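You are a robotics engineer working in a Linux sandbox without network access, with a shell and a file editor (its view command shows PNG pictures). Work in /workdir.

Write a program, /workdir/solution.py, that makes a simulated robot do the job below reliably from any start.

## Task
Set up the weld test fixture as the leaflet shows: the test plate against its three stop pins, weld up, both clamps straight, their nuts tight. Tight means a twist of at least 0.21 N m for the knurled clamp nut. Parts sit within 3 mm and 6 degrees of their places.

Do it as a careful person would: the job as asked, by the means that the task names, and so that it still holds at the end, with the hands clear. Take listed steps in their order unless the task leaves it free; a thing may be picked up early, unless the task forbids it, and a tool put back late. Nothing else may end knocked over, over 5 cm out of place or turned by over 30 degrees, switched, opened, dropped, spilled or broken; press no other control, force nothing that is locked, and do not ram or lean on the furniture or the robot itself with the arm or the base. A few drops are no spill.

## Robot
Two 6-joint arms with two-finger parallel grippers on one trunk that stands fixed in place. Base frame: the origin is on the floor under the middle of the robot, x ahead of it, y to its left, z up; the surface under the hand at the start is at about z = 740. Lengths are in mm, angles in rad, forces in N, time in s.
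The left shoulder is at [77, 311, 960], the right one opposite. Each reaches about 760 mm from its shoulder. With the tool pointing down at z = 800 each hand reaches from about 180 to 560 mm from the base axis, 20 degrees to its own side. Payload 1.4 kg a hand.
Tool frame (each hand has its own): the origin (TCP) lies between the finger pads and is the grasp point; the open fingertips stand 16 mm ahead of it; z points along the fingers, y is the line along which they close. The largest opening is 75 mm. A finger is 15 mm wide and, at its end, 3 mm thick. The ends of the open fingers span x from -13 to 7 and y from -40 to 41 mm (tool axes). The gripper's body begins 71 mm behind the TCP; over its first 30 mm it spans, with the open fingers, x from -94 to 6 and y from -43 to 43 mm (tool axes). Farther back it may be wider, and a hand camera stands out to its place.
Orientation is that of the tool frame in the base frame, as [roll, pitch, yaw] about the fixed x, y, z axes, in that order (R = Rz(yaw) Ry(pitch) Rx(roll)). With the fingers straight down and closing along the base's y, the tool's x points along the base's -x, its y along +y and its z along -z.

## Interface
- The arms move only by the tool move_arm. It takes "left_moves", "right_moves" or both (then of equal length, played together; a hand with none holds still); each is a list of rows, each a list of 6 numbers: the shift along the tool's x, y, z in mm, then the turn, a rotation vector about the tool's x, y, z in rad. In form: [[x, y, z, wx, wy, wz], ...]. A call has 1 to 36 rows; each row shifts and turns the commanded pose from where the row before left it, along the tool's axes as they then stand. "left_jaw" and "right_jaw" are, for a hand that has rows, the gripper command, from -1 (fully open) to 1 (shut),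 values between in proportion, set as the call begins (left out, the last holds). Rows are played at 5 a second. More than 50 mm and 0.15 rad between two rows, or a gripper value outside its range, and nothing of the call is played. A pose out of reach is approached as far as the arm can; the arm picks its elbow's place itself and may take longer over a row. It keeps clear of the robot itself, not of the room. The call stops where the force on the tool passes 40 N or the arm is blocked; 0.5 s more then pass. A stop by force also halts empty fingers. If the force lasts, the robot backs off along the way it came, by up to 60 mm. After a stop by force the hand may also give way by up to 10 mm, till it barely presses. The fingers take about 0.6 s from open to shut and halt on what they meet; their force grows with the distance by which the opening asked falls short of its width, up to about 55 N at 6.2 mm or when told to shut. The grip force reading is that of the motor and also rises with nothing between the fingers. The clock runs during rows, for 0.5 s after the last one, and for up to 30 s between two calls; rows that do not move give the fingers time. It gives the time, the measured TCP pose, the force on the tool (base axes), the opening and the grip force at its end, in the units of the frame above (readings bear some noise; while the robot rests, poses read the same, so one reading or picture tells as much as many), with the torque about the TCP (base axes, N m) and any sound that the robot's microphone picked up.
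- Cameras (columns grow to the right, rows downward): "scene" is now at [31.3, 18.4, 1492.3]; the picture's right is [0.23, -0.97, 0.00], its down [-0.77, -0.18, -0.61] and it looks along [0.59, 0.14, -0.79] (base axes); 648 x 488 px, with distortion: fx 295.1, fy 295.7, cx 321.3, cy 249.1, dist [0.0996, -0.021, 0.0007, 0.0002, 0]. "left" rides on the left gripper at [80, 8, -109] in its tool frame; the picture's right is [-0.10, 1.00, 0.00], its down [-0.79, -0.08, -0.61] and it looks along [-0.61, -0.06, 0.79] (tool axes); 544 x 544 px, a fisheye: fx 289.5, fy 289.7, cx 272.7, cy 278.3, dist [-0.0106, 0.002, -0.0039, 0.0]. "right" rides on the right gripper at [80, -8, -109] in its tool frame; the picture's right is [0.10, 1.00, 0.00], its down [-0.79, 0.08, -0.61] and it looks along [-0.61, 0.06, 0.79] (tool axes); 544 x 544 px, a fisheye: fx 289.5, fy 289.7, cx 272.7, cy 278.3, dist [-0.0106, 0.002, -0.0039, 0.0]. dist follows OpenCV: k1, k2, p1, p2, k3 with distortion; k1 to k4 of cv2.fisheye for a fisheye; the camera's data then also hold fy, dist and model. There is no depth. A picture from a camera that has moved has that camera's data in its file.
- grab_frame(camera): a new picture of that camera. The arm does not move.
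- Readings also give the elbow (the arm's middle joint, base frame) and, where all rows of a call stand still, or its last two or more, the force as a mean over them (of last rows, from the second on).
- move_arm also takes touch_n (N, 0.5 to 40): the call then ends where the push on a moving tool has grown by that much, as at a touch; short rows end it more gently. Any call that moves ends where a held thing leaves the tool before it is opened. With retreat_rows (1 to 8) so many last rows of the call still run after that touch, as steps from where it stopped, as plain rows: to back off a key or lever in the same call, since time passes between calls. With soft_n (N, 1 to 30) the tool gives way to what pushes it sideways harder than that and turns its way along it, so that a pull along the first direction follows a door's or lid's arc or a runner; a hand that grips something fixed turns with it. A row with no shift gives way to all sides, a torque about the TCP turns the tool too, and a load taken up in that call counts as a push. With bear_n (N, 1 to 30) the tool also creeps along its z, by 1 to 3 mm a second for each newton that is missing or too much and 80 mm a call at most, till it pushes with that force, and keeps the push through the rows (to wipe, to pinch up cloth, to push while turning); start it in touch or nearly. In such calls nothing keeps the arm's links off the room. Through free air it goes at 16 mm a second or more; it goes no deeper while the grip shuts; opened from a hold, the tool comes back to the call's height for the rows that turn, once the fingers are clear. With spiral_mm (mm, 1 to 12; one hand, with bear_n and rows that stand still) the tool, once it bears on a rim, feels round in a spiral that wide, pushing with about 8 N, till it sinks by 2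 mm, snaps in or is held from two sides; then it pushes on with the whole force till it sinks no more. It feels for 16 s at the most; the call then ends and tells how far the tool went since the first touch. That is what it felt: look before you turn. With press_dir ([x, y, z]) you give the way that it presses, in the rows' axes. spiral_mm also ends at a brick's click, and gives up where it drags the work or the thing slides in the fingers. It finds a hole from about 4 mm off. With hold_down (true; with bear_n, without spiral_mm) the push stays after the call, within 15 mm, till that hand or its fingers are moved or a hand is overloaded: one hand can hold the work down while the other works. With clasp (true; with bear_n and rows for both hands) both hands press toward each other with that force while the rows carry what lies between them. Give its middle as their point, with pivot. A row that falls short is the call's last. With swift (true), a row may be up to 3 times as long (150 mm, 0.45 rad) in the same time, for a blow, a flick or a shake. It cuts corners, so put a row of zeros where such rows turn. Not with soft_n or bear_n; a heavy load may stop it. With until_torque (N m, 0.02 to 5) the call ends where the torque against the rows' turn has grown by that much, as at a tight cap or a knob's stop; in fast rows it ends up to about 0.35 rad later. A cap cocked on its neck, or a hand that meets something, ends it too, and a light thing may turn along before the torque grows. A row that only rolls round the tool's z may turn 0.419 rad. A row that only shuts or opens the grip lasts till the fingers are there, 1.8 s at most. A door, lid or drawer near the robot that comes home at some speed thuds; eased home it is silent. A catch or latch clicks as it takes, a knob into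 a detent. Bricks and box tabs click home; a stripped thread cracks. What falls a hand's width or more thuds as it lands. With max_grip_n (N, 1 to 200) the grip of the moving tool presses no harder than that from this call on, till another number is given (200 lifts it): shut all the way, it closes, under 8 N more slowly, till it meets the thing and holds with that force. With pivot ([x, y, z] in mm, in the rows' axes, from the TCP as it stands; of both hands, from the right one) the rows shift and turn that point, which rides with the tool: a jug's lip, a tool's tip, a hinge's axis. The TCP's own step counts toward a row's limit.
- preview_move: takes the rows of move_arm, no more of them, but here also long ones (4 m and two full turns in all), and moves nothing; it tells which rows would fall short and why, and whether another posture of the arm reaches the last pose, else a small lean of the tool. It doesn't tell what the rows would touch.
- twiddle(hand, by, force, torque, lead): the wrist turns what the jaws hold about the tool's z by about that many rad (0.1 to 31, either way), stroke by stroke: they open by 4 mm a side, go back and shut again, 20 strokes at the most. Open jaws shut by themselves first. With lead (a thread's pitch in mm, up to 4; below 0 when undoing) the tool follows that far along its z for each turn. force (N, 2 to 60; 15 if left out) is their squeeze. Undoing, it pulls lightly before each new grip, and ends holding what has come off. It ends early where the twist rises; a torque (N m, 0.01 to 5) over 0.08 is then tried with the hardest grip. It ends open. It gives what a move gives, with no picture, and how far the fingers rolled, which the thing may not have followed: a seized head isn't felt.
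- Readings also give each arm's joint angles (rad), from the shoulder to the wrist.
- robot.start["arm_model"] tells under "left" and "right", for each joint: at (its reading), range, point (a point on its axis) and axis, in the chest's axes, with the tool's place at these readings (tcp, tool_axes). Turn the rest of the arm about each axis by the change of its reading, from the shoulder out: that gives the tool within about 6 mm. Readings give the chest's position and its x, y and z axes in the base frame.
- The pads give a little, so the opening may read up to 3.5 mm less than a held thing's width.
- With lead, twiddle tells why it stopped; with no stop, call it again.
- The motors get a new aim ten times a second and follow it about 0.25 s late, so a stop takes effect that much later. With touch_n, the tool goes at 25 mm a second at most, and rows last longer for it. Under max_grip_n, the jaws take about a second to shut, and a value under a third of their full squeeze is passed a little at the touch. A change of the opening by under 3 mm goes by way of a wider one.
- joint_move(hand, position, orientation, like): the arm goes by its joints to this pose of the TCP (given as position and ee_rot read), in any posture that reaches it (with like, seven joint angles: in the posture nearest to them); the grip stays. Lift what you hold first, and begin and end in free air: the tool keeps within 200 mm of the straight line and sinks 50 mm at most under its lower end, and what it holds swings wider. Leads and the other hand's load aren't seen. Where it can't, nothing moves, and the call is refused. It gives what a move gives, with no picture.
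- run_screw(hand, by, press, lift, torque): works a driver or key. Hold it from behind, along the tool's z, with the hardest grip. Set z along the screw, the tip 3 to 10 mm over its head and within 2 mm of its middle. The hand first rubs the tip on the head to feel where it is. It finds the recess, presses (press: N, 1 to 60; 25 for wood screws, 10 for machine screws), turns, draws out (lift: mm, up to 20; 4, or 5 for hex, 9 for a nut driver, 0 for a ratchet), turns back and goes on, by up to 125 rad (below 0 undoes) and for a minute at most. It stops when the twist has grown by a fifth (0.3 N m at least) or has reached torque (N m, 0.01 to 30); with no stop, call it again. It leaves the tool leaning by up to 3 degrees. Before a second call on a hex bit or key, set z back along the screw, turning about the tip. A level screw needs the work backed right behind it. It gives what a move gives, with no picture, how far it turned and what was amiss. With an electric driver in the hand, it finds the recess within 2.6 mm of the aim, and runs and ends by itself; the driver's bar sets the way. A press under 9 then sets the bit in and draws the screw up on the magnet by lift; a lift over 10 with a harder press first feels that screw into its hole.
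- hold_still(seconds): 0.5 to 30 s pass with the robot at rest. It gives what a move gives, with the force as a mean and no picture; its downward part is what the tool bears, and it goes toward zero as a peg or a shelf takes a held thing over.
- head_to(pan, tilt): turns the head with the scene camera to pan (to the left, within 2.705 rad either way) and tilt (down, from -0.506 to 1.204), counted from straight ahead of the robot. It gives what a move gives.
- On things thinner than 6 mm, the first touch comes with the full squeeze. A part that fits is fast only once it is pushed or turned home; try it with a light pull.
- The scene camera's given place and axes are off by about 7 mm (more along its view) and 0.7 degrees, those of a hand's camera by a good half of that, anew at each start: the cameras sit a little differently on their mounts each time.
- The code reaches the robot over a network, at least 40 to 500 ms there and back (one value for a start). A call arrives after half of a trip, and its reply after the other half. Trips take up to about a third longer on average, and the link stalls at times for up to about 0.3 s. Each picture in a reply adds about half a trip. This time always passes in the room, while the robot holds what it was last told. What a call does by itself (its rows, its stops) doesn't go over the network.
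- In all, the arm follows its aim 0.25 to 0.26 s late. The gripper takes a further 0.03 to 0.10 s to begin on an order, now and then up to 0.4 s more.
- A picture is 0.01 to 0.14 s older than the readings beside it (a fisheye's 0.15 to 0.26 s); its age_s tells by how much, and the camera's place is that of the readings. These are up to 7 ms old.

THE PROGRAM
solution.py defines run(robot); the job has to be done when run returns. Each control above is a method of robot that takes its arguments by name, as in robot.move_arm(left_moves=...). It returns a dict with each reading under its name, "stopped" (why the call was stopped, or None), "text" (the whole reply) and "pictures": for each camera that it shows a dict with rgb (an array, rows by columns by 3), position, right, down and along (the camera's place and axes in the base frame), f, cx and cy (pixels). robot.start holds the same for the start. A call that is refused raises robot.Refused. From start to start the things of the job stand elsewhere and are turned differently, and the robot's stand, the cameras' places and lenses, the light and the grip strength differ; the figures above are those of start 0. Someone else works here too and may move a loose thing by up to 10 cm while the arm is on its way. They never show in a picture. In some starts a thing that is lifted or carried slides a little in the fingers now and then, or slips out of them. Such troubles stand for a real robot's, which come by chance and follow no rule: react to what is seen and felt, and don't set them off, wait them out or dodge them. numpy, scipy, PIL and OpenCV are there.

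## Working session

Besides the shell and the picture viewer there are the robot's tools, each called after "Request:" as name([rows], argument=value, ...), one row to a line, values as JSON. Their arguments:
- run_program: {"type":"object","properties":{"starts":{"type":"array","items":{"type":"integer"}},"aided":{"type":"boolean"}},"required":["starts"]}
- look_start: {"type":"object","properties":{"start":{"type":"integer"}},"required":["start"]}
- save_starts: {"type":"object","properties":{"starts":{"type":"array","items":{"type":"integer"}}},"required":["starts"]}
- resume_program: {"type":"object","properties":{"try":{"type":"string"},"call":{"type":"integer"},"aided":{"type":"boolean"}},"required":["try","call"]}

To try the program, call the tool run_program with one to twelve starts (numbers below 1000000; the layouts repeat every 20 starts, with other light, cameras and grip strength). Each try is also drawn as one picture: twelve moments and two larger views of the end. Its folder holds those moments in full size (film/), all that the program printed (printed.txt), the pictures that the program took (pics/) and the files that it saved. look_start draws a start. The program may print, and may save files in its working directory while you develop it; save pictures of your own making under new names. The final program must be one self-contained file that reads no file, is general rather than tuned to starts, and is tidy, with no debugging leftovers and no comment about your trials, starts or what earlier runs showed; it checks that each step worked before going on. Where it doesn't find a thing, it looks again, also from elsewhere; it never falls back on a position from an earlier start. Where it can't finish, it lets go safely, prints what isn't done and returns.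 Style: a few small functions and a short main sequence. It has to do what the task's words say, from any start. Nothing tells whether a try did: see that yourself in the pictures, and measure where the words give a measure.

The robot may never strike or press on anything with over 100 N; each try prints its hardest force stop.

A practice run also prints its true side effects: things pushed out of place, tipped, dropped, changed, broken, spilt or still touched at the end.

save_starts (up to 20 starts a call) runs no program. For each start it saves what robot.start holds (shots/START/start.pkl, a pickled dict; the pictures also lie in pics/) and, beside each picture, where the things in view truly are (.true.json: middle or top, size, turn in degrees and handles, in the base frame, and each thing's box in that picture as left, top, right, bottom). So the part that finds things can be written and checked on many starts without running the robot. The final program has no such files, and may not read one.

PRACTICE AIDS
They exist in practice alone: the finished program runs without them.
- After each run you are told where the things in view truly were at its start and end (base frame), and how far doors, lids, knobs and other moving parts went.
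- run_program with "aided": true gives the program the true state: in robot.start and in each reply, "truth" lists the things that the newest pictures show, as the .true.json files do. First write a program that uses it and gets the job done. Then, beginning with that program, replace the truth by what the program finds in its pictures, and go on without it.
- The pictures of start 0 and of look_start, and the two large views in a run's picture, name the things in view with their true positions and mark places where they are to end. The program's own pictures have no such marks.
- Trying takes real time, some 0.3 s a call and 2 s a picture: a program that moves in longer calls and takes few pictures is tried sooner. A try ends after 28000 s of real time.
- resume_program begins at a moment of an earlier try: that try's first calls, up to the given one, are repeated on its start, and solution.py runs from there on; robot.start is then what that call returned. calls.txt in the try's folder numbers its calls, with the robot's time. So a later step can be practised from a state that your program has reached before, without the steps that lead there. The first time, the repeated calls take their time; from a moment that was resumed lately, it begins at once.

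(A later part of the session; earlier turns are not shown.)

```bash
cd /workdir && cat src/d_arm.py src/f_cell.py
```

```text
# ---------------------------------------------------------------- arm kinematics

JOINT_RANGE = np.array([(-2.58, 3.02), (-1.53, 2.05), (.24, 3.05), (-1.53, 1.53), (.04, 3.10), (-2.05, 2.05)])
UPPER_ARM, FOREARM, ELBOW_STRAIGHT, WRIST_LINK = 264., 252.2, .2402, 74.
WRIST_TO_TOOL = np.array([44., 0., 166.4])
FLIP = np.diag([-1., 1, -1])


def forward(q, sign):
    """Tool poses, and the places of elbow, wrist pitch joint, wrist and wrist motor, for joint angles."""
    q = np.moveaxis(np.asarray(q), -1, 0)
    out = np.stack([np.cos(q[0]), -sign * np.sin(q[0]), 0 * q[0]], -1)
    pitch = q[1] + q[2] + q[3]

    def link(length, angle):
        return length * (np.sin(angle)[..., None] * out + np.cos(angle)[..., None] * UP)

    elbow = (60, 300 * sign, 960) + 20 * out + link(UPPER_ARM, q[1])
    knuckle = elbow + link(FOREARM, q[1] + q[2] - ELBOW_STRAIGHT)
    wrist = knuckle + link(WRIST_LINK, pitch)
    R = (Rotation.from_euler("ZYX", np.stack([-sign * q[0], pitch - np.pi, sign * (q[4] - np.pi / 2)], -1))
         * Rotation.from_rotvec(sign * q[5][..., None] * UP)).as_matrix() @ FLIP
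    return pose(R, wrist + R @ WRIST_TO_TOOL), (elbow, knuckle, wrist, wrist + link(75, pitch - np.pi / 2))


def inverse(T, sign, offsets=0.):
    """Joint angles for tool poses, and how far (rad) they stay from limits and full stretch."""
    R = T[..., :3, :3]
    wrist = T[..., :3, 3] - R @ WRIST_TO_TOOL - (60, 300 * sign, 960)
    heading = np.arctan2(wrist[..., 1], wrist[..., 0])
    rest = (Rotation.from_rotvec(-heading[..., None] * UP) * Rotation.from_matrix(R @ FLIP)).as_matrix()
    pitch = np.arctan2(rest[..., 0, 2], rest[..., 2, 2]) + np.pi
    swing, roll = -np.arcsin(rest[..., 1, 2].clip(-1, 1)), np.arctan2(rest[..., 1, 0], rest[..., 1, 1])
    x, z = norm(wrist[..., :2]) - 20 - WRIST_LINK * np.sin(pitch), wrist[..., 2] - WRIST_LINK * np.cos(pitch)
    cosine = (x * x + z * z - UPPER_ARM ** 2 - FOREARM ** 2) / (2 * UPPER_ARM * FOREARM)
    bend = np.arccos(cosine.clip(-1, 1))
    lift = np.arctan2(x, z) - np.arctan2(FOREARM * np.sin(bend), UPPER_ARM + FOREARM * np.cos(bend))
    elbow = bend + ELBOW_STRAIGHT
    q = np.stack([-sign * heading, lift, elbow, pitch - lift - elbow, sign * swing + np.pi / 2, sign * roll], -1) - offsets
    spare = np.minimum(q - JOINT_RANGE[:, 0], JOINT_RANGE[:, 1] - q) - (.1, .1, .3, .08, .15, .08)
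    return q, spare.min(-1) - np.maximum(cosine - 1, 0) * 10


class Calibration:
    """Kalman filter for how the true tool pose differs from the one that the motors report.

    Its state holds joint offsets, shift and lean of the arm's base, sag under weight, a tool offset, a drift that
    fades as the arm moves, and for the first joint, which no weight preloads, the backlash and where it stands in it.
    """
    OFFSET, SHIFT, LEAN, SAG, TOOL, DRIFT = (slice(*ends) for ends in itertools.pairwise((0, 6, 9, 11, 16, 22, 28)))
    BACKLASH, SLACK = 28, 29
    DRIFT_SIZE = np.array([.7, .7, .7, .002, .002, .002])

    def __init__(self, sign):
        self.sign, self.state = sign, np.zeros(30)
        self.state[self.SAG], self.state[self.BACKLASH] = (-.003, -.003, -.003, -.008, -.002), .0025
        self.cov = np.diag(np.r_[.015, .015, .015, .05, .03, .02, 10, 10, 8, .008, .008, .001, .003, .003, .004, .001,
                                 2, 2, 2.5, [.006] * 3, self.DRIFT_SIZE, .0006, .002] ** 2)

    def joint_errors(self, q, state):
        heights = forward(q + np.eye(7, 6, -1) * 1e-3, self.sign)[0][:, 2] @ (-44, 0, -110, 1)
        levers, sag = (heights[1:] - heights[0]) * 10, state[self.SAG]
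        errors = state[self.OFFSET] + np.r_[state[self.SLACK], sag[:4] * levers[1:5], 0]
        errors[4] += sag[4] * np.tanh(levers[4] / .05)
        return errors

    def base(self, state):
        """The base's shift is counted so that joint offsets cancel in the middle of the workspace."""
        middle = np.array([.2, .6, 1.4, .9, 1.57, .2])
        read, true = forward([middle, middle + state[self.OFFSET]], self.sign)[0][:, :3, 3]
        return turned(pose(p=state[self.SHIFT] + read - true), np.r_[state[self.LEAN], 0], read)

    def true_pose(self, reading, change=0.):
        state, q = self.state + change, inverse(reading, self.sign)[0]
        T = forward(q + self.joint_errors(q + state[self.OFFSET], state), self.sign)[0]
        return nudged(self.base(state) @ T, state[self.TOOL] + state[self.DRIFT])

    def joints_for(self, T):
        bare = inv(self.base(self.state)) @ T @ inv(nudged(np.eye(4), self.state[self.TOOL] + self.state[self.DRIFT]))
        return inverse(bare, self.sign, self.state[self.OFFSET])

    def commands_for(self, start, poses):
        """Commands that take up the backlash where the first joint must turn, and else rest in its middle."""
        commands, yaw = [], self.joints_for(start)[0][0]
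        for q in self.joints_for(np.array(poses))[0]:
            way = np.sign(q[0] - yaw) * (abs(q[0] - yaw) > .0007)
            yaw, links = q[0] if way else yaw, q + self.state[self.OFFSET]
            motors = links - self.joint_errors(links, self.state)
            motors[0] = q[0] + way * self.state[self.BACKLASH]
            commands.append(forward(motors, self.sign)[0])
        return commands

    def moved(self, distance, yaw_steps):
        keep = np.exp(-.02 - distance / 100)
        change, noise = np.eye(30), np.zeros(30)
        change[self.DRIFT] *= keep
        noise[self.DRIFT] = self.DRIFT_SIZE * np.sqrt(1 - keep ** 2)
        slack, backlash = self.state[[self.SLACK, self.BACKLASH]]
        noise[self.SLACK] = .0004
        for step in yaw_steps:
            slack -= step
            if abs(slack) > backlash:
                side, noise[self.SLACK] = (.2 * np.sign(step), .002) if abs(step) > .012 else (np.sign(slack), .0005)
                slack, change[self.SLACK] = side * backlash, side * change[self.BACKLASH]
        self.state, self.cov = change @ self.state, change @ self.cov @ change.T + np.diag(noise ** 2)
        self.state[self.SLACK] = slack

    def slopes(self, reading):
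        T = self.true_pose(reading)
        return np.stack([twist_between(T, self.true_pose(reading, d)) for d in np.eye(30) * 1e-4], 1) * 1e4

    def spread(self, reading):
        H = self.slopes(reading)
        return np.sqrt(np.diag(H @ self.cov @ H.T))

    def observe(self, reading, seen, information, doubt):
        """Takes in a tool pose seen by the camera; doubt says how many times more drift than usual was needed to find it."""
        H = self.slopes(reading)
        self.cov[self.DRIFT, self.DRIFT] += np.diag(doubt * self.DRIFT_SIZE) ** 2
        noise = np.linalg.inv(information + np.diag([1e-3] * 3 + [10] * 3)) + np.diag([.1] * 3 + [.0005] * 3) ** 2
        gain = self.cov @ H.T @ np.linalg.inv(H @ self.cov @ H.T + noise)
        self.state = self.state + gain @ twist_between(self.true_pose(reading), seen)
        self.cov = self.cov - gain @ H @ self.cov


# ---------------------------------------------------------------- one arm

STILL = [0.] * 6


def rows_between(A, B, step, turn, sign):
    """Rows for move_arm that lead straight from pose A to pose B, slowly where the elbow has much to do."""
    twist, elbow = twist_between(A, B), np.ptp(inverse(np.array([A, B]), sign)[0][:, 2])
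    n = int(max(norm(twist[:3]) / step, 220 * elbow / step, norm(twist[3:]) / turn)) + 1
    return [np.r_[rot(-twist[3:] * i / n) @ twist[:3], twist[3:]] / n for i in range(n)]


def rounded(rows):
    """Rows in the robot's own steps of 0.1 mm; what is rounded off goes into the next row that moves."""
    rest = np.eye(4)
    for row in np.array(rows):
        rest = nudged(rest, row)
        row = np.r_[rest[:3, 3].round(1), rotvec(rest[:3, :3]).round(4)] if row.any() else row
        rest = inv(nudged(np.eye(4), row)) @ rest
        yield row.tolist()


class Arm:
    """An arm with its gripper and camera. T is the best estimate of the true tool pose."""

    def __init__(self, robot, side):
        self.robot, self.side, self.sign = robot, side, 1 if side == "left" else -1
        self.calibration, self.shoulder = Calibration(self.sign), np.array([60, 300 * self.sign, 960])
        self.held = self.grip = self.least_opening = self.other = None
        self.take(robot.start)
        self.estimate()
        self.command, self.free_moves, self.settled = self.reading, 0, True
        self.given_mount = self.mount = inv(self.reading) @ View(robot.start["pictures"][side]).T

    def take(self, reply):
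        self.reading = pose(Rotation.from_euler("xyz", reply[self.side + "_ee_rot"]).as_matrix(),
                            reply[self.side + "_position"])
        self.opening, self.torque = reply[self.side + "_grip_width"], reply[self.side + "_ft_torque"]
        self.stopped = reply["stopped"]
        #D self.force = np.array(reply[self.side + "_ft_force"])

    def estimate(self):
        self.T = self.calibration.true_pose(self.reading)
        if self.held:
            self.held.T = self.T @ self.grip

    def carry(self, view):
        """Sets a view of this hand's camera where the arm now holds it."""
        self.estimate()
        view.T, view.hands = self.T @ self.mount, [self.body(), self.other.body()]
        return view

    def load(self):
        return apply(self.grip, self.held.outline()) if self.held else None

    def play(self, rows, opening=None, **options):
        """Plays rows from the commanded pose on, and keeps track of that pose."""
        if opening is not None:
            options[self.side + "_jaw"] = float(np.clip(1 - opening / 37.5, -1, 1))
        for start in range(0, len(rows), 36):
            batch, before, self.settled = list(rounded(rows[start:start + 36])), self.reading, False
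            path = list(itertools.accumulate(np.array(batch), nudged, initial=self.command))
            self.take(self.robot.move_arm(**{self.side + "_moves": batch}, **options))
            self.command = self.reading if self.stopped else path[-1]
            yaws = inverse(np.array([before, *([] if self.stopped else path[1:-1]), self.reading]), self.sign)[0][:, 0]
            self.calibration.moved(sum(norm(row[:3]) + 150 * norm(row[3:]) for row in batch), np.diff(yaws))
            self.estimate()
            if self.stopped:
                self.free_moves = 0
                break
        if self.held and self.opening < self.least_opening:
            part, self.held = self.held, None
            raise Lost(part)

    def move(self, *poses, step=30., turn=.13, wait=0, rest=0, free=True, **options):
        """Goes straight through true tool poses. In free air the reading corrects the remembered command."""
        aims = [self.command] + self.calibration.commands_for(self.T, poses)
        rows = [row for a, b in itertools.pairwise(aims) for row in rows_between(a, b, step, turn, self.sign)]
        self.play([STILL] * wait + rows + [STILL] * rest, **options)
        if free:
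            self.free_moves += 1
            miss = twist_between(self.command, self.reading)
            self.command = nudged(self.command, miss * (.7 if norm(miss[:3]) > 7 else 1 / min(self.free_moves + 1, 15)))

    def follow(self, path):
        """Goes along closely spaced poses, skipping those that a row can span, and slows down at the end."""
        kept = [path[0]]
        for here, ahead in itertools.pairwise(path[1:]):
            twist = twist_between(kept[-1], ahead)
            if norm(twist[:3]) > 25 or norm(twist[3:]) > .11:
                kept.append(here)
        last = twist_between(kept[-1], path[-1])
        self.move(*kept[1:], *(nudged(kept[-1], last * s) for s in (.65, 1)), rest=1)

    def reach(self, T, step=4.):
        """Moves, then aims beyond the pose by as much as the soft joints fall short of it; gives that aim."""
        aim, short = T, np.zeros(3)
        for _ in range(3):
            aim = shifted(aim, np.clip(.8 * short, (-12, -12, -1), 12))
            self.move(aim, step=step, free=False)
            short = (apply(T, PINCH) - apply(self.T, PINCH)) * (1, 1, .6)
            if norm(short) < 1.5 or self.stopped:
                break
        return aim

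    def set_jaws(self, opening, rows=3, **options):
        self.play([STILL] * rows, opening, **options)

    def body(self, T=None):
        """The hand and forearm as solids, for hiding things in pictures and for keeping clear of them."""
        T = self.T if T is None else T
        elbow, knuckle, wrist, motor = (apply(inv(T), p) for p in forward(inverse(T, self.sign)[0], self.sign)[1])
        half = max(self.opening / 2 + 34, 45)
        lens, behind = apply(self.mount, [(0, 0, -.5), (0, 0, -22)])
        return Body("hand", [*fingers(self.opening), prism(rectangle(-94, 8, -half, half), -72, -52, "hand"),
                             prism(rectangle(-94, 6, -45, 45), -101, -72, "hand"),
                             prism(circle(33, -44, 0, 8), -200, -101, "hand"),
                             beam(lens - 2 * self.mount[:3, 2], behind, 11), beam(behind, np.array([-20., 0, -125]), 5),
                             beam(elbow, knuckle, 40), beam(knuckle, wrist, 48),
                             beam(wrist, 1.45 * motor - .45 * wrist, 40)], T=T)

    def spheres(self, tools, opening):
        """Centres (for each tool pose), radii and wanted clearances of spheres that cover the hand and forearm."""
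        rows = []
        for z in (14, 9, 4, -2, -9, -17, -26, -36, -46, -56):
            far, inner, outer = (np.interp(-z, [-f[0] for f in FINGER], [f[i] for f in FINGER]) for i in (1, 2, 3))
            r = min((outer - inner) / 2, 6)
            rows += [(x, side * (opening / 2 + y), z, r) for side in (1, -1)
                     for x in np.linspace(far + r, 6.5 - r, int((6.5 - far) / (5 + r)) + 2)
                     for y in np.linspace(inner + r, outer - r, int((outer - inner) / 12.1) + 1)]
        half = max(opening / 2 + 24, 35)
        rows += [(x, y, -62, 11) for x in np.linspace(-84, -2, 6) for y in np.linspace(-half, half, 8)]
        rows += [(x, y, -86, 16) for x in np.linspace(-79, -9, 4) for y in np.linspace(-30, 30, 4)]
        rows += [(-44, 0, z, 33) for z in (-115, -140, -166)]
        camera = apply(self.mount, list(itertools.product((-5.5, 5.5), (-5.5, 5.5), (-4, -15))))
        rows += [(*c, 5.5) for c in camera] + [(*c, 7) for c in np.linspace(camera.mean(0), (-20, 0, -125), 10)]
        rows = np.array(rows)
        elbow, knuckle, wrist, motor = forward(inverse(tools, self.sign)[0], self.sign)[1]
        links = np.stack([motor, knuckle, (knuckle + wrist) / 2, .75 * knuckle + .25 * elbow, (knuckle + elbow) / 2], 1)
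        centres = np.concatenate([rows[:, :3] @ tools[:, :3, :3].transpose(0, 2, 1) + tools[:, None, :3, 3], links], 1)
        return centres, np.r_[rows[:, 3], [48] * 5], np.r_[np.minimum(1 + .08 * (14 - rows[:, 2]), 10), [15] * 5]


# ---------------------------------------------------------------- seeing and moving in the work cell

def line(A, B, step=12., turn=.1):
    """Poses along the straight way from A to B."""
    twist = twist_between(A, B)
    n = int(max(norm(twist[:3]) / step, norm(twist[3:]) / turn)) + 1
    return np.array([nudged(A, twist * s) for s in np.linspace(0, 1, n + 1)])


def raised(T, height):
    return shifted(T, UP * height)


class Cell:
    """The robot and what it knows of the things on the bench."""

    def __init__(self, robot):
        self.robot = robot
        self.arms = self.left, self.right = Arm(robot, "left"), Arm(robot, "right")
        self.left.other, self.right.other = self.right, self.left
        self.fixture = make("fixture")
        self.things, self.placed, self.calibrated = [make("trunk", np.eye(4))], [], False
        self.displaced = {}  # where things stood before the work shifted them

    def without(self, *bodies):
        return [b for b in self.things if b not in bodies]

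    def scene_picture(self, pan=0.):
        self.robot.head_to(pan=pan, tilt=.95)
        view = View(self.robot.grab_frame(camera="scene")["pictures"]["scene"])
        if self.fixture in self.things:
            self.anchor(view, np.array([12, 12, 3, .002, .002, .012]), frame=self.fixture.T)
        view.hands = [arm.body() for arm in self.arms]
        return view

    def picture(self, arm):
        """A hand picture, taken once both arms have come to rest."""
        for _ in range(8):
            if arm.settled and arm.other.settled:
                break
            reply = self.robot.hold_still(seconds=.5)
            for each in self.arms:
                each.settled = norm(each.reading[:3, 3] - reply[each.side + "_position"]) < .8
                each.take(reply)
                each.estimate()
        view = View(self.robot.grab_frame(camera=arm.side)["pictures"][arm.side])
        arm.reading = view.T @ inv(arm.given_mount)
        return arm.carry(view)

    def anchor(self, view, spread, enough=.5, frame=None):
        """Corrects the view's pose by the fixture, if that shows well."""
        before = [(mover, mover.T) for mover in (view, *view.hands)]
        fit = Fit([view], [self.fixture], self.things, spread, of_camera=True, frame=frame)
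        if fit.share > enough and fit.count > 40:
            return fit
        for mover, T in before:
            mover.T = T
        return None

    def look(self, arm):
        """A hand picture; where it shows the fixture, it also calibrates the arm."""
        view = self.picture(arm)
        #D was = arm.T
        for doubt, enough in ((0, .5), (7, .65)):
            fit = self.anchor(view, 1.3 * arm.calibration.spread(arm.reading) + doubt * Calibration.DRIFT_SIZE, enough)
            if fit:
                arm.calibration.observe(arm.reading, view.T @ inv(arm.mount), fit.information, doubt)
                view.anchored = True
                #D if doubt: note("  DOUBT")
                break
        #D arm.estimate(); note("  look", arm.side, bool(fit) and "%.2f/%d" % (fit.share, fit.count), tw(was, arm.T))
        return arm.carry(view)

    def clearance(self, arm, tools, opening, things, load=None, floor=BENCH_Z):
        """For each tool pose, the room in mm between each bit of the hand or its load and the things or bench."""
        centres, radii, wanted = arm.spheres(tools, opening)
        radii = radii + wanted
        if load is not None:
            centres = np.concatenate([centres, load @ tools[:, :3, :3].transpose(0, 2, 1) + tools[:, None, :3, 3]], 1)
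            radii = np.r_[radii, np.zeros(len(load))]
        room = np.minimum(centres[..., 2] - floor - radii, 25)
        radii = np.broadcast_to(radii, room.shape)
        for body in things:
            local = apply(inv(body.T), centres)
            for solid in body.solids:
                near = norm(local - solid.middle) < solid.radius + radii + room
                room[near] = np.minimum(room[near], solid.distance(local[near]) - radii[near] - 12 * (body.kind == "hand"))
        return room

    def route(self, arm, goal, height):
        """Up to a height, drawn in as far as reach demands, across by the joints, and down to the goal."""
        def top(T):
            inward = unit((arm.shoulder - apply(T, -WRIST_TO_TOOL)) * (1, 1, 0))
            poses = shifted(raised(T, max(height - T[2, 3], 0)), np.outer(range(0, 150, 5), inward))
            return poses[np.minimum(arm.calibration.joints_for(poses)[1], min(arm.calibration.joints_for(T)[1], 0)).argmax()]

        start = arm.calibration.true_pose(arm.command)
        tops = top(start), top(goal)
        joints = inverse(np.array(tops), arm.sign)[0]
        across = forward(np.linspace(*joints, int(np.abs(joints[1] - joints[0]).max() / .03) + 2), arm.sign)[0]
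        return np.concatenate([line(start, tops[0]), across, line(tops[1], goal)])

    def ready_jaws(self, arm, opening):
        """Lifts the hand until nothing is in the fingers' way, and sets their opening."""
        tools = shifted(arm.T, np.outer(range(0, 90, 10), UP))
        room = np.min([self.clearance(arm, tools, width, self.things).min(1) for width in np.linspace(arm.opening, opening, 6)], 0)
        level = np.minimum(room, 4).argmax()
        if level:
            arm.move(tools[level], step=15)
        arm.set_jaws(opening, 2)

    def travel(self, arm, goal, opening=None, make_way=True):
        """Moves by the lowest way that keeps clear of everything; the other arm makes way or is avoided."""
        if opening is not None and abs(opening - arm.opening) > 2:
            self.ready_jaws(arm, opening)
        things, best = self.without(arm.held) + ([] if make_way else [arm.other.body()]), (-np.inf, None)
        for height in (0, 810, 830, 855, 880, 920, 970, 1030):
            path = self.route(arm, goal, height)
            room = self.clearance(arm, path, arm.opening, things, arm.load()).min(1)
            gone = np.r_[0, np.cumsum(norm(np.diff(path[:, :2, 3], axis=0)))]
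            wanted = np.minimum(np.minimum(room[0] + .3 * gone, room[-1] + .3 * (gone[-1] - gone)) - 4, 15)
            spare = arm.calibration.joints_for(path)[1]
            merit = min((room - wanted).min(), 100 * (spare.min() - min(spare[0], spare[-1], 0) + .08))
            best = best_of([best, (merit, path)])
            if merit >= 0:
                break
        #D note("  travel", arm.side, goal[:3, 3], "top %.0f" % best[1][:, 2, 3].max(), "merit %.1f" % best[0])
        if best[0] < -14:
            raise Trouble(f"no free way for the {arm.side} arm")
        if make_way and self.clearance(arm, best[1], arm.opening, [arm.other.body()], arm.load(), floor=0).min() < 8:
            self.park(arm.other)
        arm.follow(best[1])
        if arm.stopped:
            raise Trouble(f"the {arm.side} arm was stopped on its way")

    def park(self, arm):
        goal = aimed((260, 460 * arm.sign, 990), 0, 0)
        if norm(arm.T[:3, 3] - goal[:3, 3]) > 40:
            self.travel(arm, goal, make_way=False)

    def calibrate(self, arm):
        """Learns where the camera sits by the fingers, and where the arm is by the fixture."""
        views, side = [], arm.sign
        for place, heading, tilt in (((-200, 220, 170), -45, 10), ((-90, 150, 130), -45, 30), ((-130, 50, 130), -10, 35),
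                                     ((-40, 170, 130), -60, 50), ((-230, 120, 120), -30, 20), ((-150, 300, 130), -60, 15)):
            self.travel(arm, aimed(apply(self.fixture.T, np.multiply(place, (1, side, 1))), side * heading * DEG, tilt * DEG), 75)
            views.append(self.look(arm))
        if sum(view.anchored for view in views) < 3:
            raise Trouble(f"the {arm.side} camera does not find the fixture")

    def find_mount(self, arm):
        """Fits the open fingers to the hand's own pictures of the bare bench."""
        views = []
        for y in (440, 360):
            self.travel(arm, aimed((330, y * arm.sign, 920), 0, -15 * DEG), 75)
            views.append(self.picture(arm))
            views[-1].T, views[-1].hands = arm.given_mount, []
        model = Body("fingers", fingers(arm.opening, "black"), T=np.eye(4))
        fit = Fit(views, [model], [], np.array([5, 5, 5, .007, .007, .007]), frame=arm.given_mount)
        #D note("mount", arm.side, "%.2f" % fit.share, fit.change * U6)
        if fit.share > .4:
            arm.mount = inv(model.T) @ arm.given_mount
```

```bash
cd /workdir && cat src/h_planning.py src/i_handling.py
```

```text
# ---------------------------------------------------------------- choosing grips

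YAWS = np.array([flat(yaw=a * DEG) for a in range(-180, 180, 6)])
SETBACKS = dict(plate=(0, 10), clamp=(0, 16))
HARD = 30.  # effort from which a pose counts as out of reach


def pinching(point, heading, tilt):
    """Tool poses that pinch a point with the finger corners that lie lowest."""
    corner = np.multiply.outer(np.clip(1.4 + 6 * np.sin(tilt), -2, PINCH[0]), (1, 0, 0)) + PINCH * UP
    return aimed(point, heading, tilt) @ pose(p=-corner)


def grid(*axes):
    return np.array(list(itertools.product(*axes)), float).T


def holds(part):
    """Tool poses in the part's frame that grip it squarely, and how much each is disliked."""
    middle, headings = part.solids[0].middle[2], (0,) if part.kind in ROUND else (0, np.pi)
    setback, heading, pitch = grid(SETBACKS.get(part.kind, (0,)), headings, np.arange(-180, 180, 3) * DEG)
    height = middle - min(2, middle / 4) * np.sign(np.cos(pitch))
    return pinching(np.c_[-setback * np.cos(heading), 0 * height, height], heading, pitch), setback / 40


def effort(cell, arm, tools, opening, things):
    """How awkward each tool pose is, by the joints' limits and the room around the hand."""
    shape, tools = tools.shape[:-2], tools.reshape(-1, 4, 4)
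    q, spare = arm.calibration.joints_for(tools)
    spare = np.minimum(spare, arm.calibration.joints_for(raised(tools, 50))[1] + .05)
    cost = (np.maximum(.2 - spare, 0) / .13) ** 2 + .7 * q[:, 5] ** 2 + (np.arccos(-.999 * tools[:, 2, 2]) - .55) ** 2
    reached = (spare > -.06) & (tools[:, 2, 2] < -.1)
    for some in np.array_split(np.flatnonzero(reached), reached.sum() // 500 + 1) if reached.any() else ():
        room = cell.clearance(arm, tools[some], opening, things)
        cost[some] += np.maximum(-room.min(1), 0) ** 2 + .2 * np.exp(-np.maximum(room, 0) / 3).sum(1)
    return np.where(reached, cost, np.inf).reshape(shape)


def open_width(part):
    return WIDTH[part.kind] * 1.2 + 13


def resting(part, R):
    """The pose in which the part, turned by R, touches the plane z = 0."""
    return pose(R, -UP * (part.outline() @ R[2]).min())


def upright(part):
    return part.T[2, 2] > .7


def free_spot(things):
    return max(grid(range(300, 480, 20), range(-120, 121, 20), [BENCH_Z]).T,
               key=lambda p: min(gap(p + 5 * UP, things), 85) - .25 * norm(p[:2] - (400, 0)))


def stopovers(part, things):
    """Poses (rest by yaw) on a free spot of the bench where a part can be gripped anew by either hand."""
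    spot, quarters = free_spot(things), range(1 if upright(part) or part.kind not in ROUND else 4)
    return np.array([shifted(YAWS[::2] @ resting(part, rot((0, k * np.pi / 2, 0))), spot) for k in quarters])


def taking(cell, part, T):
    """The poses that look like T, and for each the effort of gripping the part there, by arm, pose and hold."""
    starts = np.array([S for S in T @ YAWS if abs(S[2, 1]) < .06] if part.kind in ROUND else [T])
    tools, own = holds(part)
    return starts, own + [effort(cell, arm, starts[:, None] @ tools, open_width(part), cell.without(part)) for arm in cell.arms]


def plan(cell, part, goals, dislike):
    """The next leg of the easiest way to one of the goals: arm, hold, first and last pose, and whether it is the last leg."""
    things, (tools, own), (starts, take) = cell.without(part), holds(part), taking(cell, part, part.T)

    def efforts(poses, opening):
        return np.array([effort(cell, arm, poses[:, None] @ tools, opening, things) for arm in cell.arms])

    put = efforts(goals, WIDTH[part.kind] + 7) + np.reshape(dislike, (-1, 1))
    ends, onward = goals, put
    if (take.min(1) + put.min(1)).min() > 6:
        stops = stopovers(part, things)
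        ends, via = np.concatenate([goals, *stops]), efforts(np.concatenate(stops), open_width(part))
        if part.kind in PEGS:
            via[:, :stops.shape[1]] = np.inf  # a peg does not stand on its shank
        for _ in range(3):
            rest = (via + own + onward.min(1)[:, None]).min((0, 2)).reshape(stops.shape[:2]) + 2
            if part.kind in ROUND:
                rest[::2] = rest[::2].min(1, keepdims=True)
            onward = np.concatenate([put, via + rest.reshape(-1, 1)], 1)
    total = take.min(1) + onward.min(1)
    arm, hold = np.unravel_index(total.argmin(), total.shape)
    start, end = take[arm, :, hold].argmin(), onward[arm, :, hold].argmin()
    #D note("  plan", part.kind, cell.arms[arm].side, "take %.1f on %.1f" % (take[arm, start, hold], onward[arm, end, hold]), "direct %.1f" % (take.min(1) + put.min(1)).min(), "from", ht(starts[start] @ tools[hold]), "to", ht(ends[end] @ tools[hold]), end < len(goals))
    if total.min() > 2 * HARD:
        raise Trouble(f"no grip brings the {part.kind} to its place")
    return cell.arms[arm], tools[hold], starts[start], ends[end], end < len(goals)


def worth(arm, T, points, things, other_eye):
    """How well the hand's camera sees the points from a tool pose: from near by, unhidden, and across another view."""
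    camera = T @ arm.mount
    eye, sight = camera[:3, 3], points - camera[:3, 3]
    seen = (cast(eye, unit(sight), things + [arm.body(T)])[0] > norm(sight) - 1) & (unit(sight) @ camera[:3, 2] > .66)
    across = 1 if other_eye is None else norm(np.cross(unit(points.mean(0) - other_eye), unit(sight.mean(0))))
    return seen.mean() * min(across, .85) / max(norm(sight.mean(0)), 190)


def look_closely(cell, points, other_eye=None):
    """A picture of some points on the bench or fixture, from an easy pose of either hand."""
    back, heading, tilt = grid((0, 50, 110, 180), np.arange(-90, 91, 18) * DEG, np.arange(5, 66, 15) * DEG)
    x, y, _ = points.mean(0)
    tools = pinching(np.c_[x - back * np.cos(heading), y - back * np.sin(heading), 855 + 0 * back], heading, tilt)
    cost = np.array([effort(cell, arm, tools, 75, cell.things) + back / 100 for arm in cell.arms]).ravel()
    choices = [(cell.arms[i // len(tools)], tools[i % len(tools)], cost[i]) for i in np.argsort(cost)[:70] if cost[i] < 8]
    if not choices:
        raise Trouble("a part lies out of reach")
    arm, tool, _ = max(choices, key=lambda c: worth(*c[:2], points, cell.things, other_eye) / (15 + c[2]))
    cell.travel(arm, tool, 75)
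    return cell.look(arm)


def patch_of(point, radius):
    return at_height(circle(radius, *point[:2], 12), point[2] + 6)


def watch(cell, worker, part):
    """Brings the other hand's camera to where it sees the part across the worker's own line of sight."""
    helper, points, things = worker.other, apply(part.T, part.outline()), cell.without(part)
    target, hands = points.mean(0), [worker.body(raised(worker.T, h)) for h in (0, -50, 50)]
    bearing, dip, distance, turn, tilt = grid(np.arange(16, 101, 14) * -helper.sign * DEG, (.4, .7), (220, 270, 330, 420),
                                              (0, .4 * helper.sign), (1.15, 1.35))
    tools = aimed(target - aimed((0, 0, 0), bearing, np.pi / 2 - dip)[:, :3, 2] * distance[:, None], bearing + turn, tilt - dip)
    tools = np.concatenate([[helper.T], tools @ pose(p=-helper.mount[:3, 3])])
    fine = (helper.calibration.joints_for(tools)[1] > .03) & (cell.clearance(helper, tools, 75, things + hands).min(1) > 15)
    eye = (worker.T @ worker.mount)[:3, 3]
    ranked = sorted(np.flatnonzero(fine), key=lambda i: -(1 if i else 1.25) * worth(helper, tools[i], points, things + hands[:1], eye))
    #D note("  watch", ranked[:3], fine.sum())
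    for i in itertools.takewhile(bool, ranked[:20]):  # those that are better than staying
        with contextlib.suppress(Trouble):
            return cell.travel(helper, tools[i], 75, make_way=False)


# ---------------------------------------------------------------- handling parts

def least_share(part):
    """How much of a part's edges must agree with the pictures: less for grey steel, which is faint in shadow."""
    return .3 if part.kind == "washer" else .43


def refit(cell, views, bodies, spread, rise=0.):
    """Fits resting bodies, as one, to pictures. Gives the share of edges that agree, or 0 and leaves the poses."""
    before, last = [body.T for body in bodies], bodies[-1]
    turn = 0 if last.kind in ROUND and upright(last) else spread / 70
    askew = abs(last.T[2, 2]) < .99999
    lean, enough = .03 * (askew or last.kind == "shield"), min(least_share(last), .36 if askew and last.kind != "shield" else 1)
    fit = Fit(views, bodies, cell.things, np.array([spread, spread, rise, lean, lean, turn]), frame=pose(p=last.T[:3, 3]))
    #D note("  refit", last.kind, "%.2f/%d" % (fit.share, fit.count), fit.change * U6, last.T[:3, 3])
    if fit.share < enough:
        for body, T in zip(bodies, before):
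            body.T = T
    return fit.share * (fit.share >= enough)


def measure(cell, arm, spread):
    """Fits the held part to pictures from both hands, which tells how it sits in the fingers."""
    views, part, pinch = [cell.look(arm.other), cell.look(arm)], arm.held, arm.T @ pose(p=PINCH)
    best, start = (.4, None), part.T
    for scale, slide, swing in [(spread, 0, 0), *itertools.product([3], (0, 5, 10), (0, -.2, .2)), (10, 0, 0)]:
        part.T = turned(raised(start, -slide), arm.T[:3, 1] * swing, pinch[:3, 3])
        fit = Fit(views, [part], cell.things, scale * np.array([1, .7, 1, .005, .02, .005]), frame=pinch)
        if fit.share > best[0]:
            #D note("  measure", part.kind, scale, slide, swing, "%.2f/%d" % (fit.share, fit.count), tw(start, part.T))
            best = fit.share + .1, part.T
        if best[0] > .75:
            break
    if best[1] is None:
        arm.estimate()
        raise Trouble(f"the {part.kind} has shifted in the fingers")
    arm.grip = inv(arm.T) @ best[1]
    arm.estimate()


def grip(cell, arm, part, hold, opening, widths):
    """Comes down on a resting part, looking on the way, and shuts the jaws, which must halt within some widths."""
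    def tool(height=0.):
        return raised((plumb(part.T) if part.holder or part.kind == "shield" else part.T) @ hold, height)

    clear = apply(part.T, part.outline())[:, 2].max() - apply(tool(), PINCH)[2] + 9
    for height, spread in ((65, 7), (clear, 2.5)):
        cell.travel(arm, tool(height), opening)
        views = [cell.look(arm)]
        held_fast = part.holder and refit(cell, views, together(cell, part), spread, 1.2)
        if not (refit(cell, views, [part], .8) if held_fast else refit(cell, views, [part], spread, 1.2)):
            raise Lost(part)
    arm.move(tool(clear), tool(4), step=8, rest=1)
    arm.reach(tool())
    #D note("  at grasp", tw(tool(), arm.T), arm.force)
    arm.set_jaws(0)
    #D note("  closed", tw(tool(), arm.T), arm.force, arm.opening)
    if not max(widths[0] - 4, .8) < arm.opening < widths[-1] + 3.5:
        raise Lost(part)
    arm.held, arm.grip, arm.least_opening = part, inv(arm.T) @ part.T, max(.7 * arm.opening - 2, .8)
    arm.grip[1, 3] -= apply(arm.grip, part.solids[0].middle)[1] * (part.kind in ROUND)
    part.holder, part.last_rest = None, part.T


def lift(arm, height):
    part = arm.held
    arm.move(raised(arm.T, height), step=4, free=False)
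    if arm.stopped:
        let_go(arm)
        raise Trouble(f"the {part.kind} is caught")


def let_go(arm, room=8.):
    arm.held = None
    arm.set_jaws(min(arm.opening + 1.5 + room, 75), max_grip_n=200)
    arm.move(raised(arm.T, 35), step=8, free=False)


def set_down(arm, goal):
    """Lowers the held part until it rests, and lets go of it."""
    part = arm.held
    arm.move(raised(goal, -2) @ inv(arm.grip), step=2.5, free=False)
    #D note("  set down", tw(goal, part.T), arm.force)
    let_go(arm)
    part.T = goal


def put_aside(cell, arm):
    """Lays what the hand holds on a free spot of the bench, tipped so that a flat part will fall flat."""
    part, things, axis = arm.held, cell.without(arm.held), arm.held.T[:3, 2]
    tip = unit(np.cross(axis, UP)) * min(np.arccos(.9999 * axis[2]), .9) * (part.kind not in ROUND)
    pitches = np.linspace(-1, 1, 5)
    rests = np.array([resting(part, rot(tip + pitch * arm.T[:3, 1]) @ part.T[:3, :3]) for pitch in pitches])
    goals = shifted(YAWS[:, None] @ rests, free_spot(things))
    cost = effort(cell, arm, goals @ inv(arm.grip), arm.opening + 10, things) + 2 * HARD * np.abs(pitches)
    goal = np.concatenate(goals)[cost.argmin()]
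    cell.travel(arm, raised(goal, 15) @ inv(arm.grip))
    set_down(arm, goal)


def bring(cell, part, goals, dislike=0.):
    """Picks the part up in a hold that reaches one of the goals; gives the arm and that goal."""
    for _ in range(8):
        if make_room(cell, part) or dislodge(cell, part):
            continue
        arm, hold, part.T, end, last = plan(cell, part, goals, dislike)
        grip(cell, arm, part, hold, open_width(part), [WIDTH[part.kind]])
        lift(arm, 18)
        if last:
            return arm, end
        cell.travel(arm, raised(end, 15) @ inv(arm.grip))
        set_down(arm, end)
    raise Trouble(f"the {part.kind} could not be brought within reach")


def hover(cell, arm, goal, height):
    """Holds the part over its goal, in view of both hands."""
    cell.travel(arm, raised(goal, height + 6) @ inv(arm.grip))
    watch(cell, arm, arm.held)
    measure(cell, arm, 1.5)


def steady(cell, arm, goal, height):
    """Moves the held part to just over its goal, and sees where it has truly got to."""
    arm.move(raised(goal, height) @ inv(arm.grip), step=5, rest=1)
    measure(cell, arm, .7)


STAR = [np.zeros(2), *circle(1.6, sides=5)[[0, 2, 4, 1, 3]], *circle(2.8, sides=7)[[0, 2, 4, 6, 1, 3, 5]]]


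def rub(arm, goal, level, depth):
    """Presses the held part toward a depth and slides it to and fro over its goal until it has sunk below a level."""
    aim = np.zeros(2)
    for target in STAR:
        for _ in range(3):
            arm.move(shifted(goal, (*aim, depth)) @ inv(arm.grip), step=2.5, free=False)
            offset = arm.held.T[:3, 3] - goal[:3, 3]
            #D note("  rub", level, aim, tw(goal, arm.held.T), arm.force)
            if offset[2] < level:
                return True
            aim = np.clip(aim + np.clip(target - offset[:2], -2, 2), -7, 7)
            if norm(target - offset[:2]) < .8:
                break
    return False


def mate(cell, arm, goal, entry):
    """Fits the held part into its hole or over its stud, which it meets at a height over the goal, and pushes it home."""
    part = arm.held
    hover(cell, arm, goal, entry + 4)
    for aside in (STAR[0], *STAR[:6]):
        guess = shifted(goal, (*1.7 * aside, 0))
        steady(cell, arm, guess, entry + 4)
        #D note("  hover", tw(goal, part.T), arm.force)
        if rub(arm, guess, entry - 1.7, entry - 6) and rub(arm, goal, 4, -2):
            let_go(arm)
            part.T = goal
            return
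        lift(arm, goal[2, 3] + entry + 3 - part.T[2, 3])
    raise Trouble(f"the {part.kind} does not go in")


def inspect(cell, part, guesses, spread, rise=0., views=None):
    """Fits a resting part to pictures, by default from both hands, from whichever guess suits best."""
    views, results = views or [cell.look(arm) for arm in cell.arms], []
    for part.T in guesses:
        results.append((refit(cell, views, [part], spread, rise), part.T))
    share, part.T = max(results, key=lambda result: result[0])
    if not share:
        raise Lost(part)


NOSE = np.array([-3.6, 0., 15.4])  # the edge of the shut fingertips that leads when the tool leans forward


def plan_push(cell, part, point, bearing, distance, angles, tilts):
    """The effort, arm and turn of the shut fingers, among some angles to the push and some tilts, that push most easily."""
    way, start = flat(yaw=bearing)[:3, 0], apply(part.T, point)
    off, tilt = grid(angles, tilts) * DEG
    lead = 2.65 * np.abs(np.sin(off)) + np.maximum(2.2 * np.cos(off), -18 * np.cos(off))
    tools = aimed(-np.outer(lead, way), bearing + off, tilt) @ pose(p=-NOSE)
    cost = np.array([sum(effort(cell, arm, shifted(tools, start + way * s), 0, cell.things if s < 0 else cell.without(part))
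                         for s in (-6, *range(10, int(distance), 10), distance)) + off ** 2 for arm in cell.arms])
    return cost.min(), cell.arms[cost.min(1).argmin()], tools[cost.min(0).argmin()]


def push(cell, part, point, bearing, distance, angles=range(-60, 61, 6), tilts=range(45, 76, 3), slant=0.):
    """Pushes with shut fingertips on a point in the part's frame."""
    way, start = flat(yaw=bearing)[:3, 0], apply(part.T, point)
    cost, arm, tool = plan_push(cell, part, point, bearing, distance, angles, tilts)
    #D note("  push", part.kind, arm.side, "%.1f mm cost %.1f" % (distance, cost), ht(tool))
    if cost > 2 * HARD:
        raise Trouble(f"the {part.kind} cannot be pushed into place")
    cell.travel(arm, shifted(tool, start - 7 * way + 20 * UP), 0)
    watch(cell, arm, part)
    cell.look(arm)
    arm.move(shifted(tool, start - 5 * way), step=6, rest=1)
    stroke, aim = apply(flat(yaw=bearing), (1, slant, 0)), distance - 1
    arm.move(shifted(tool, start - way), shifted(tool, start + aim * stroke), step=1.5, free=False)
    for _ in range(4):
        short = distance - (apply(arm.T, NOSE) - apply(tool, NOSE) - start) @ way
        #D note("  short %.1f" % short)
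        if short < .4 or arm.stopped:
            break
        aim += min(short, 1.)
        arm.move(shifted(tool, start + aim * stroke), free=False)
    #D note("  pushed", tw(shifted(tool, start), arm.T), arm.force)
    back = shifted(tool, start + aim * (stroke - way) - 5 * way)
    arm.move(back, shifted(back, 35 * UP - 10 * way), step=6, free=False)
```

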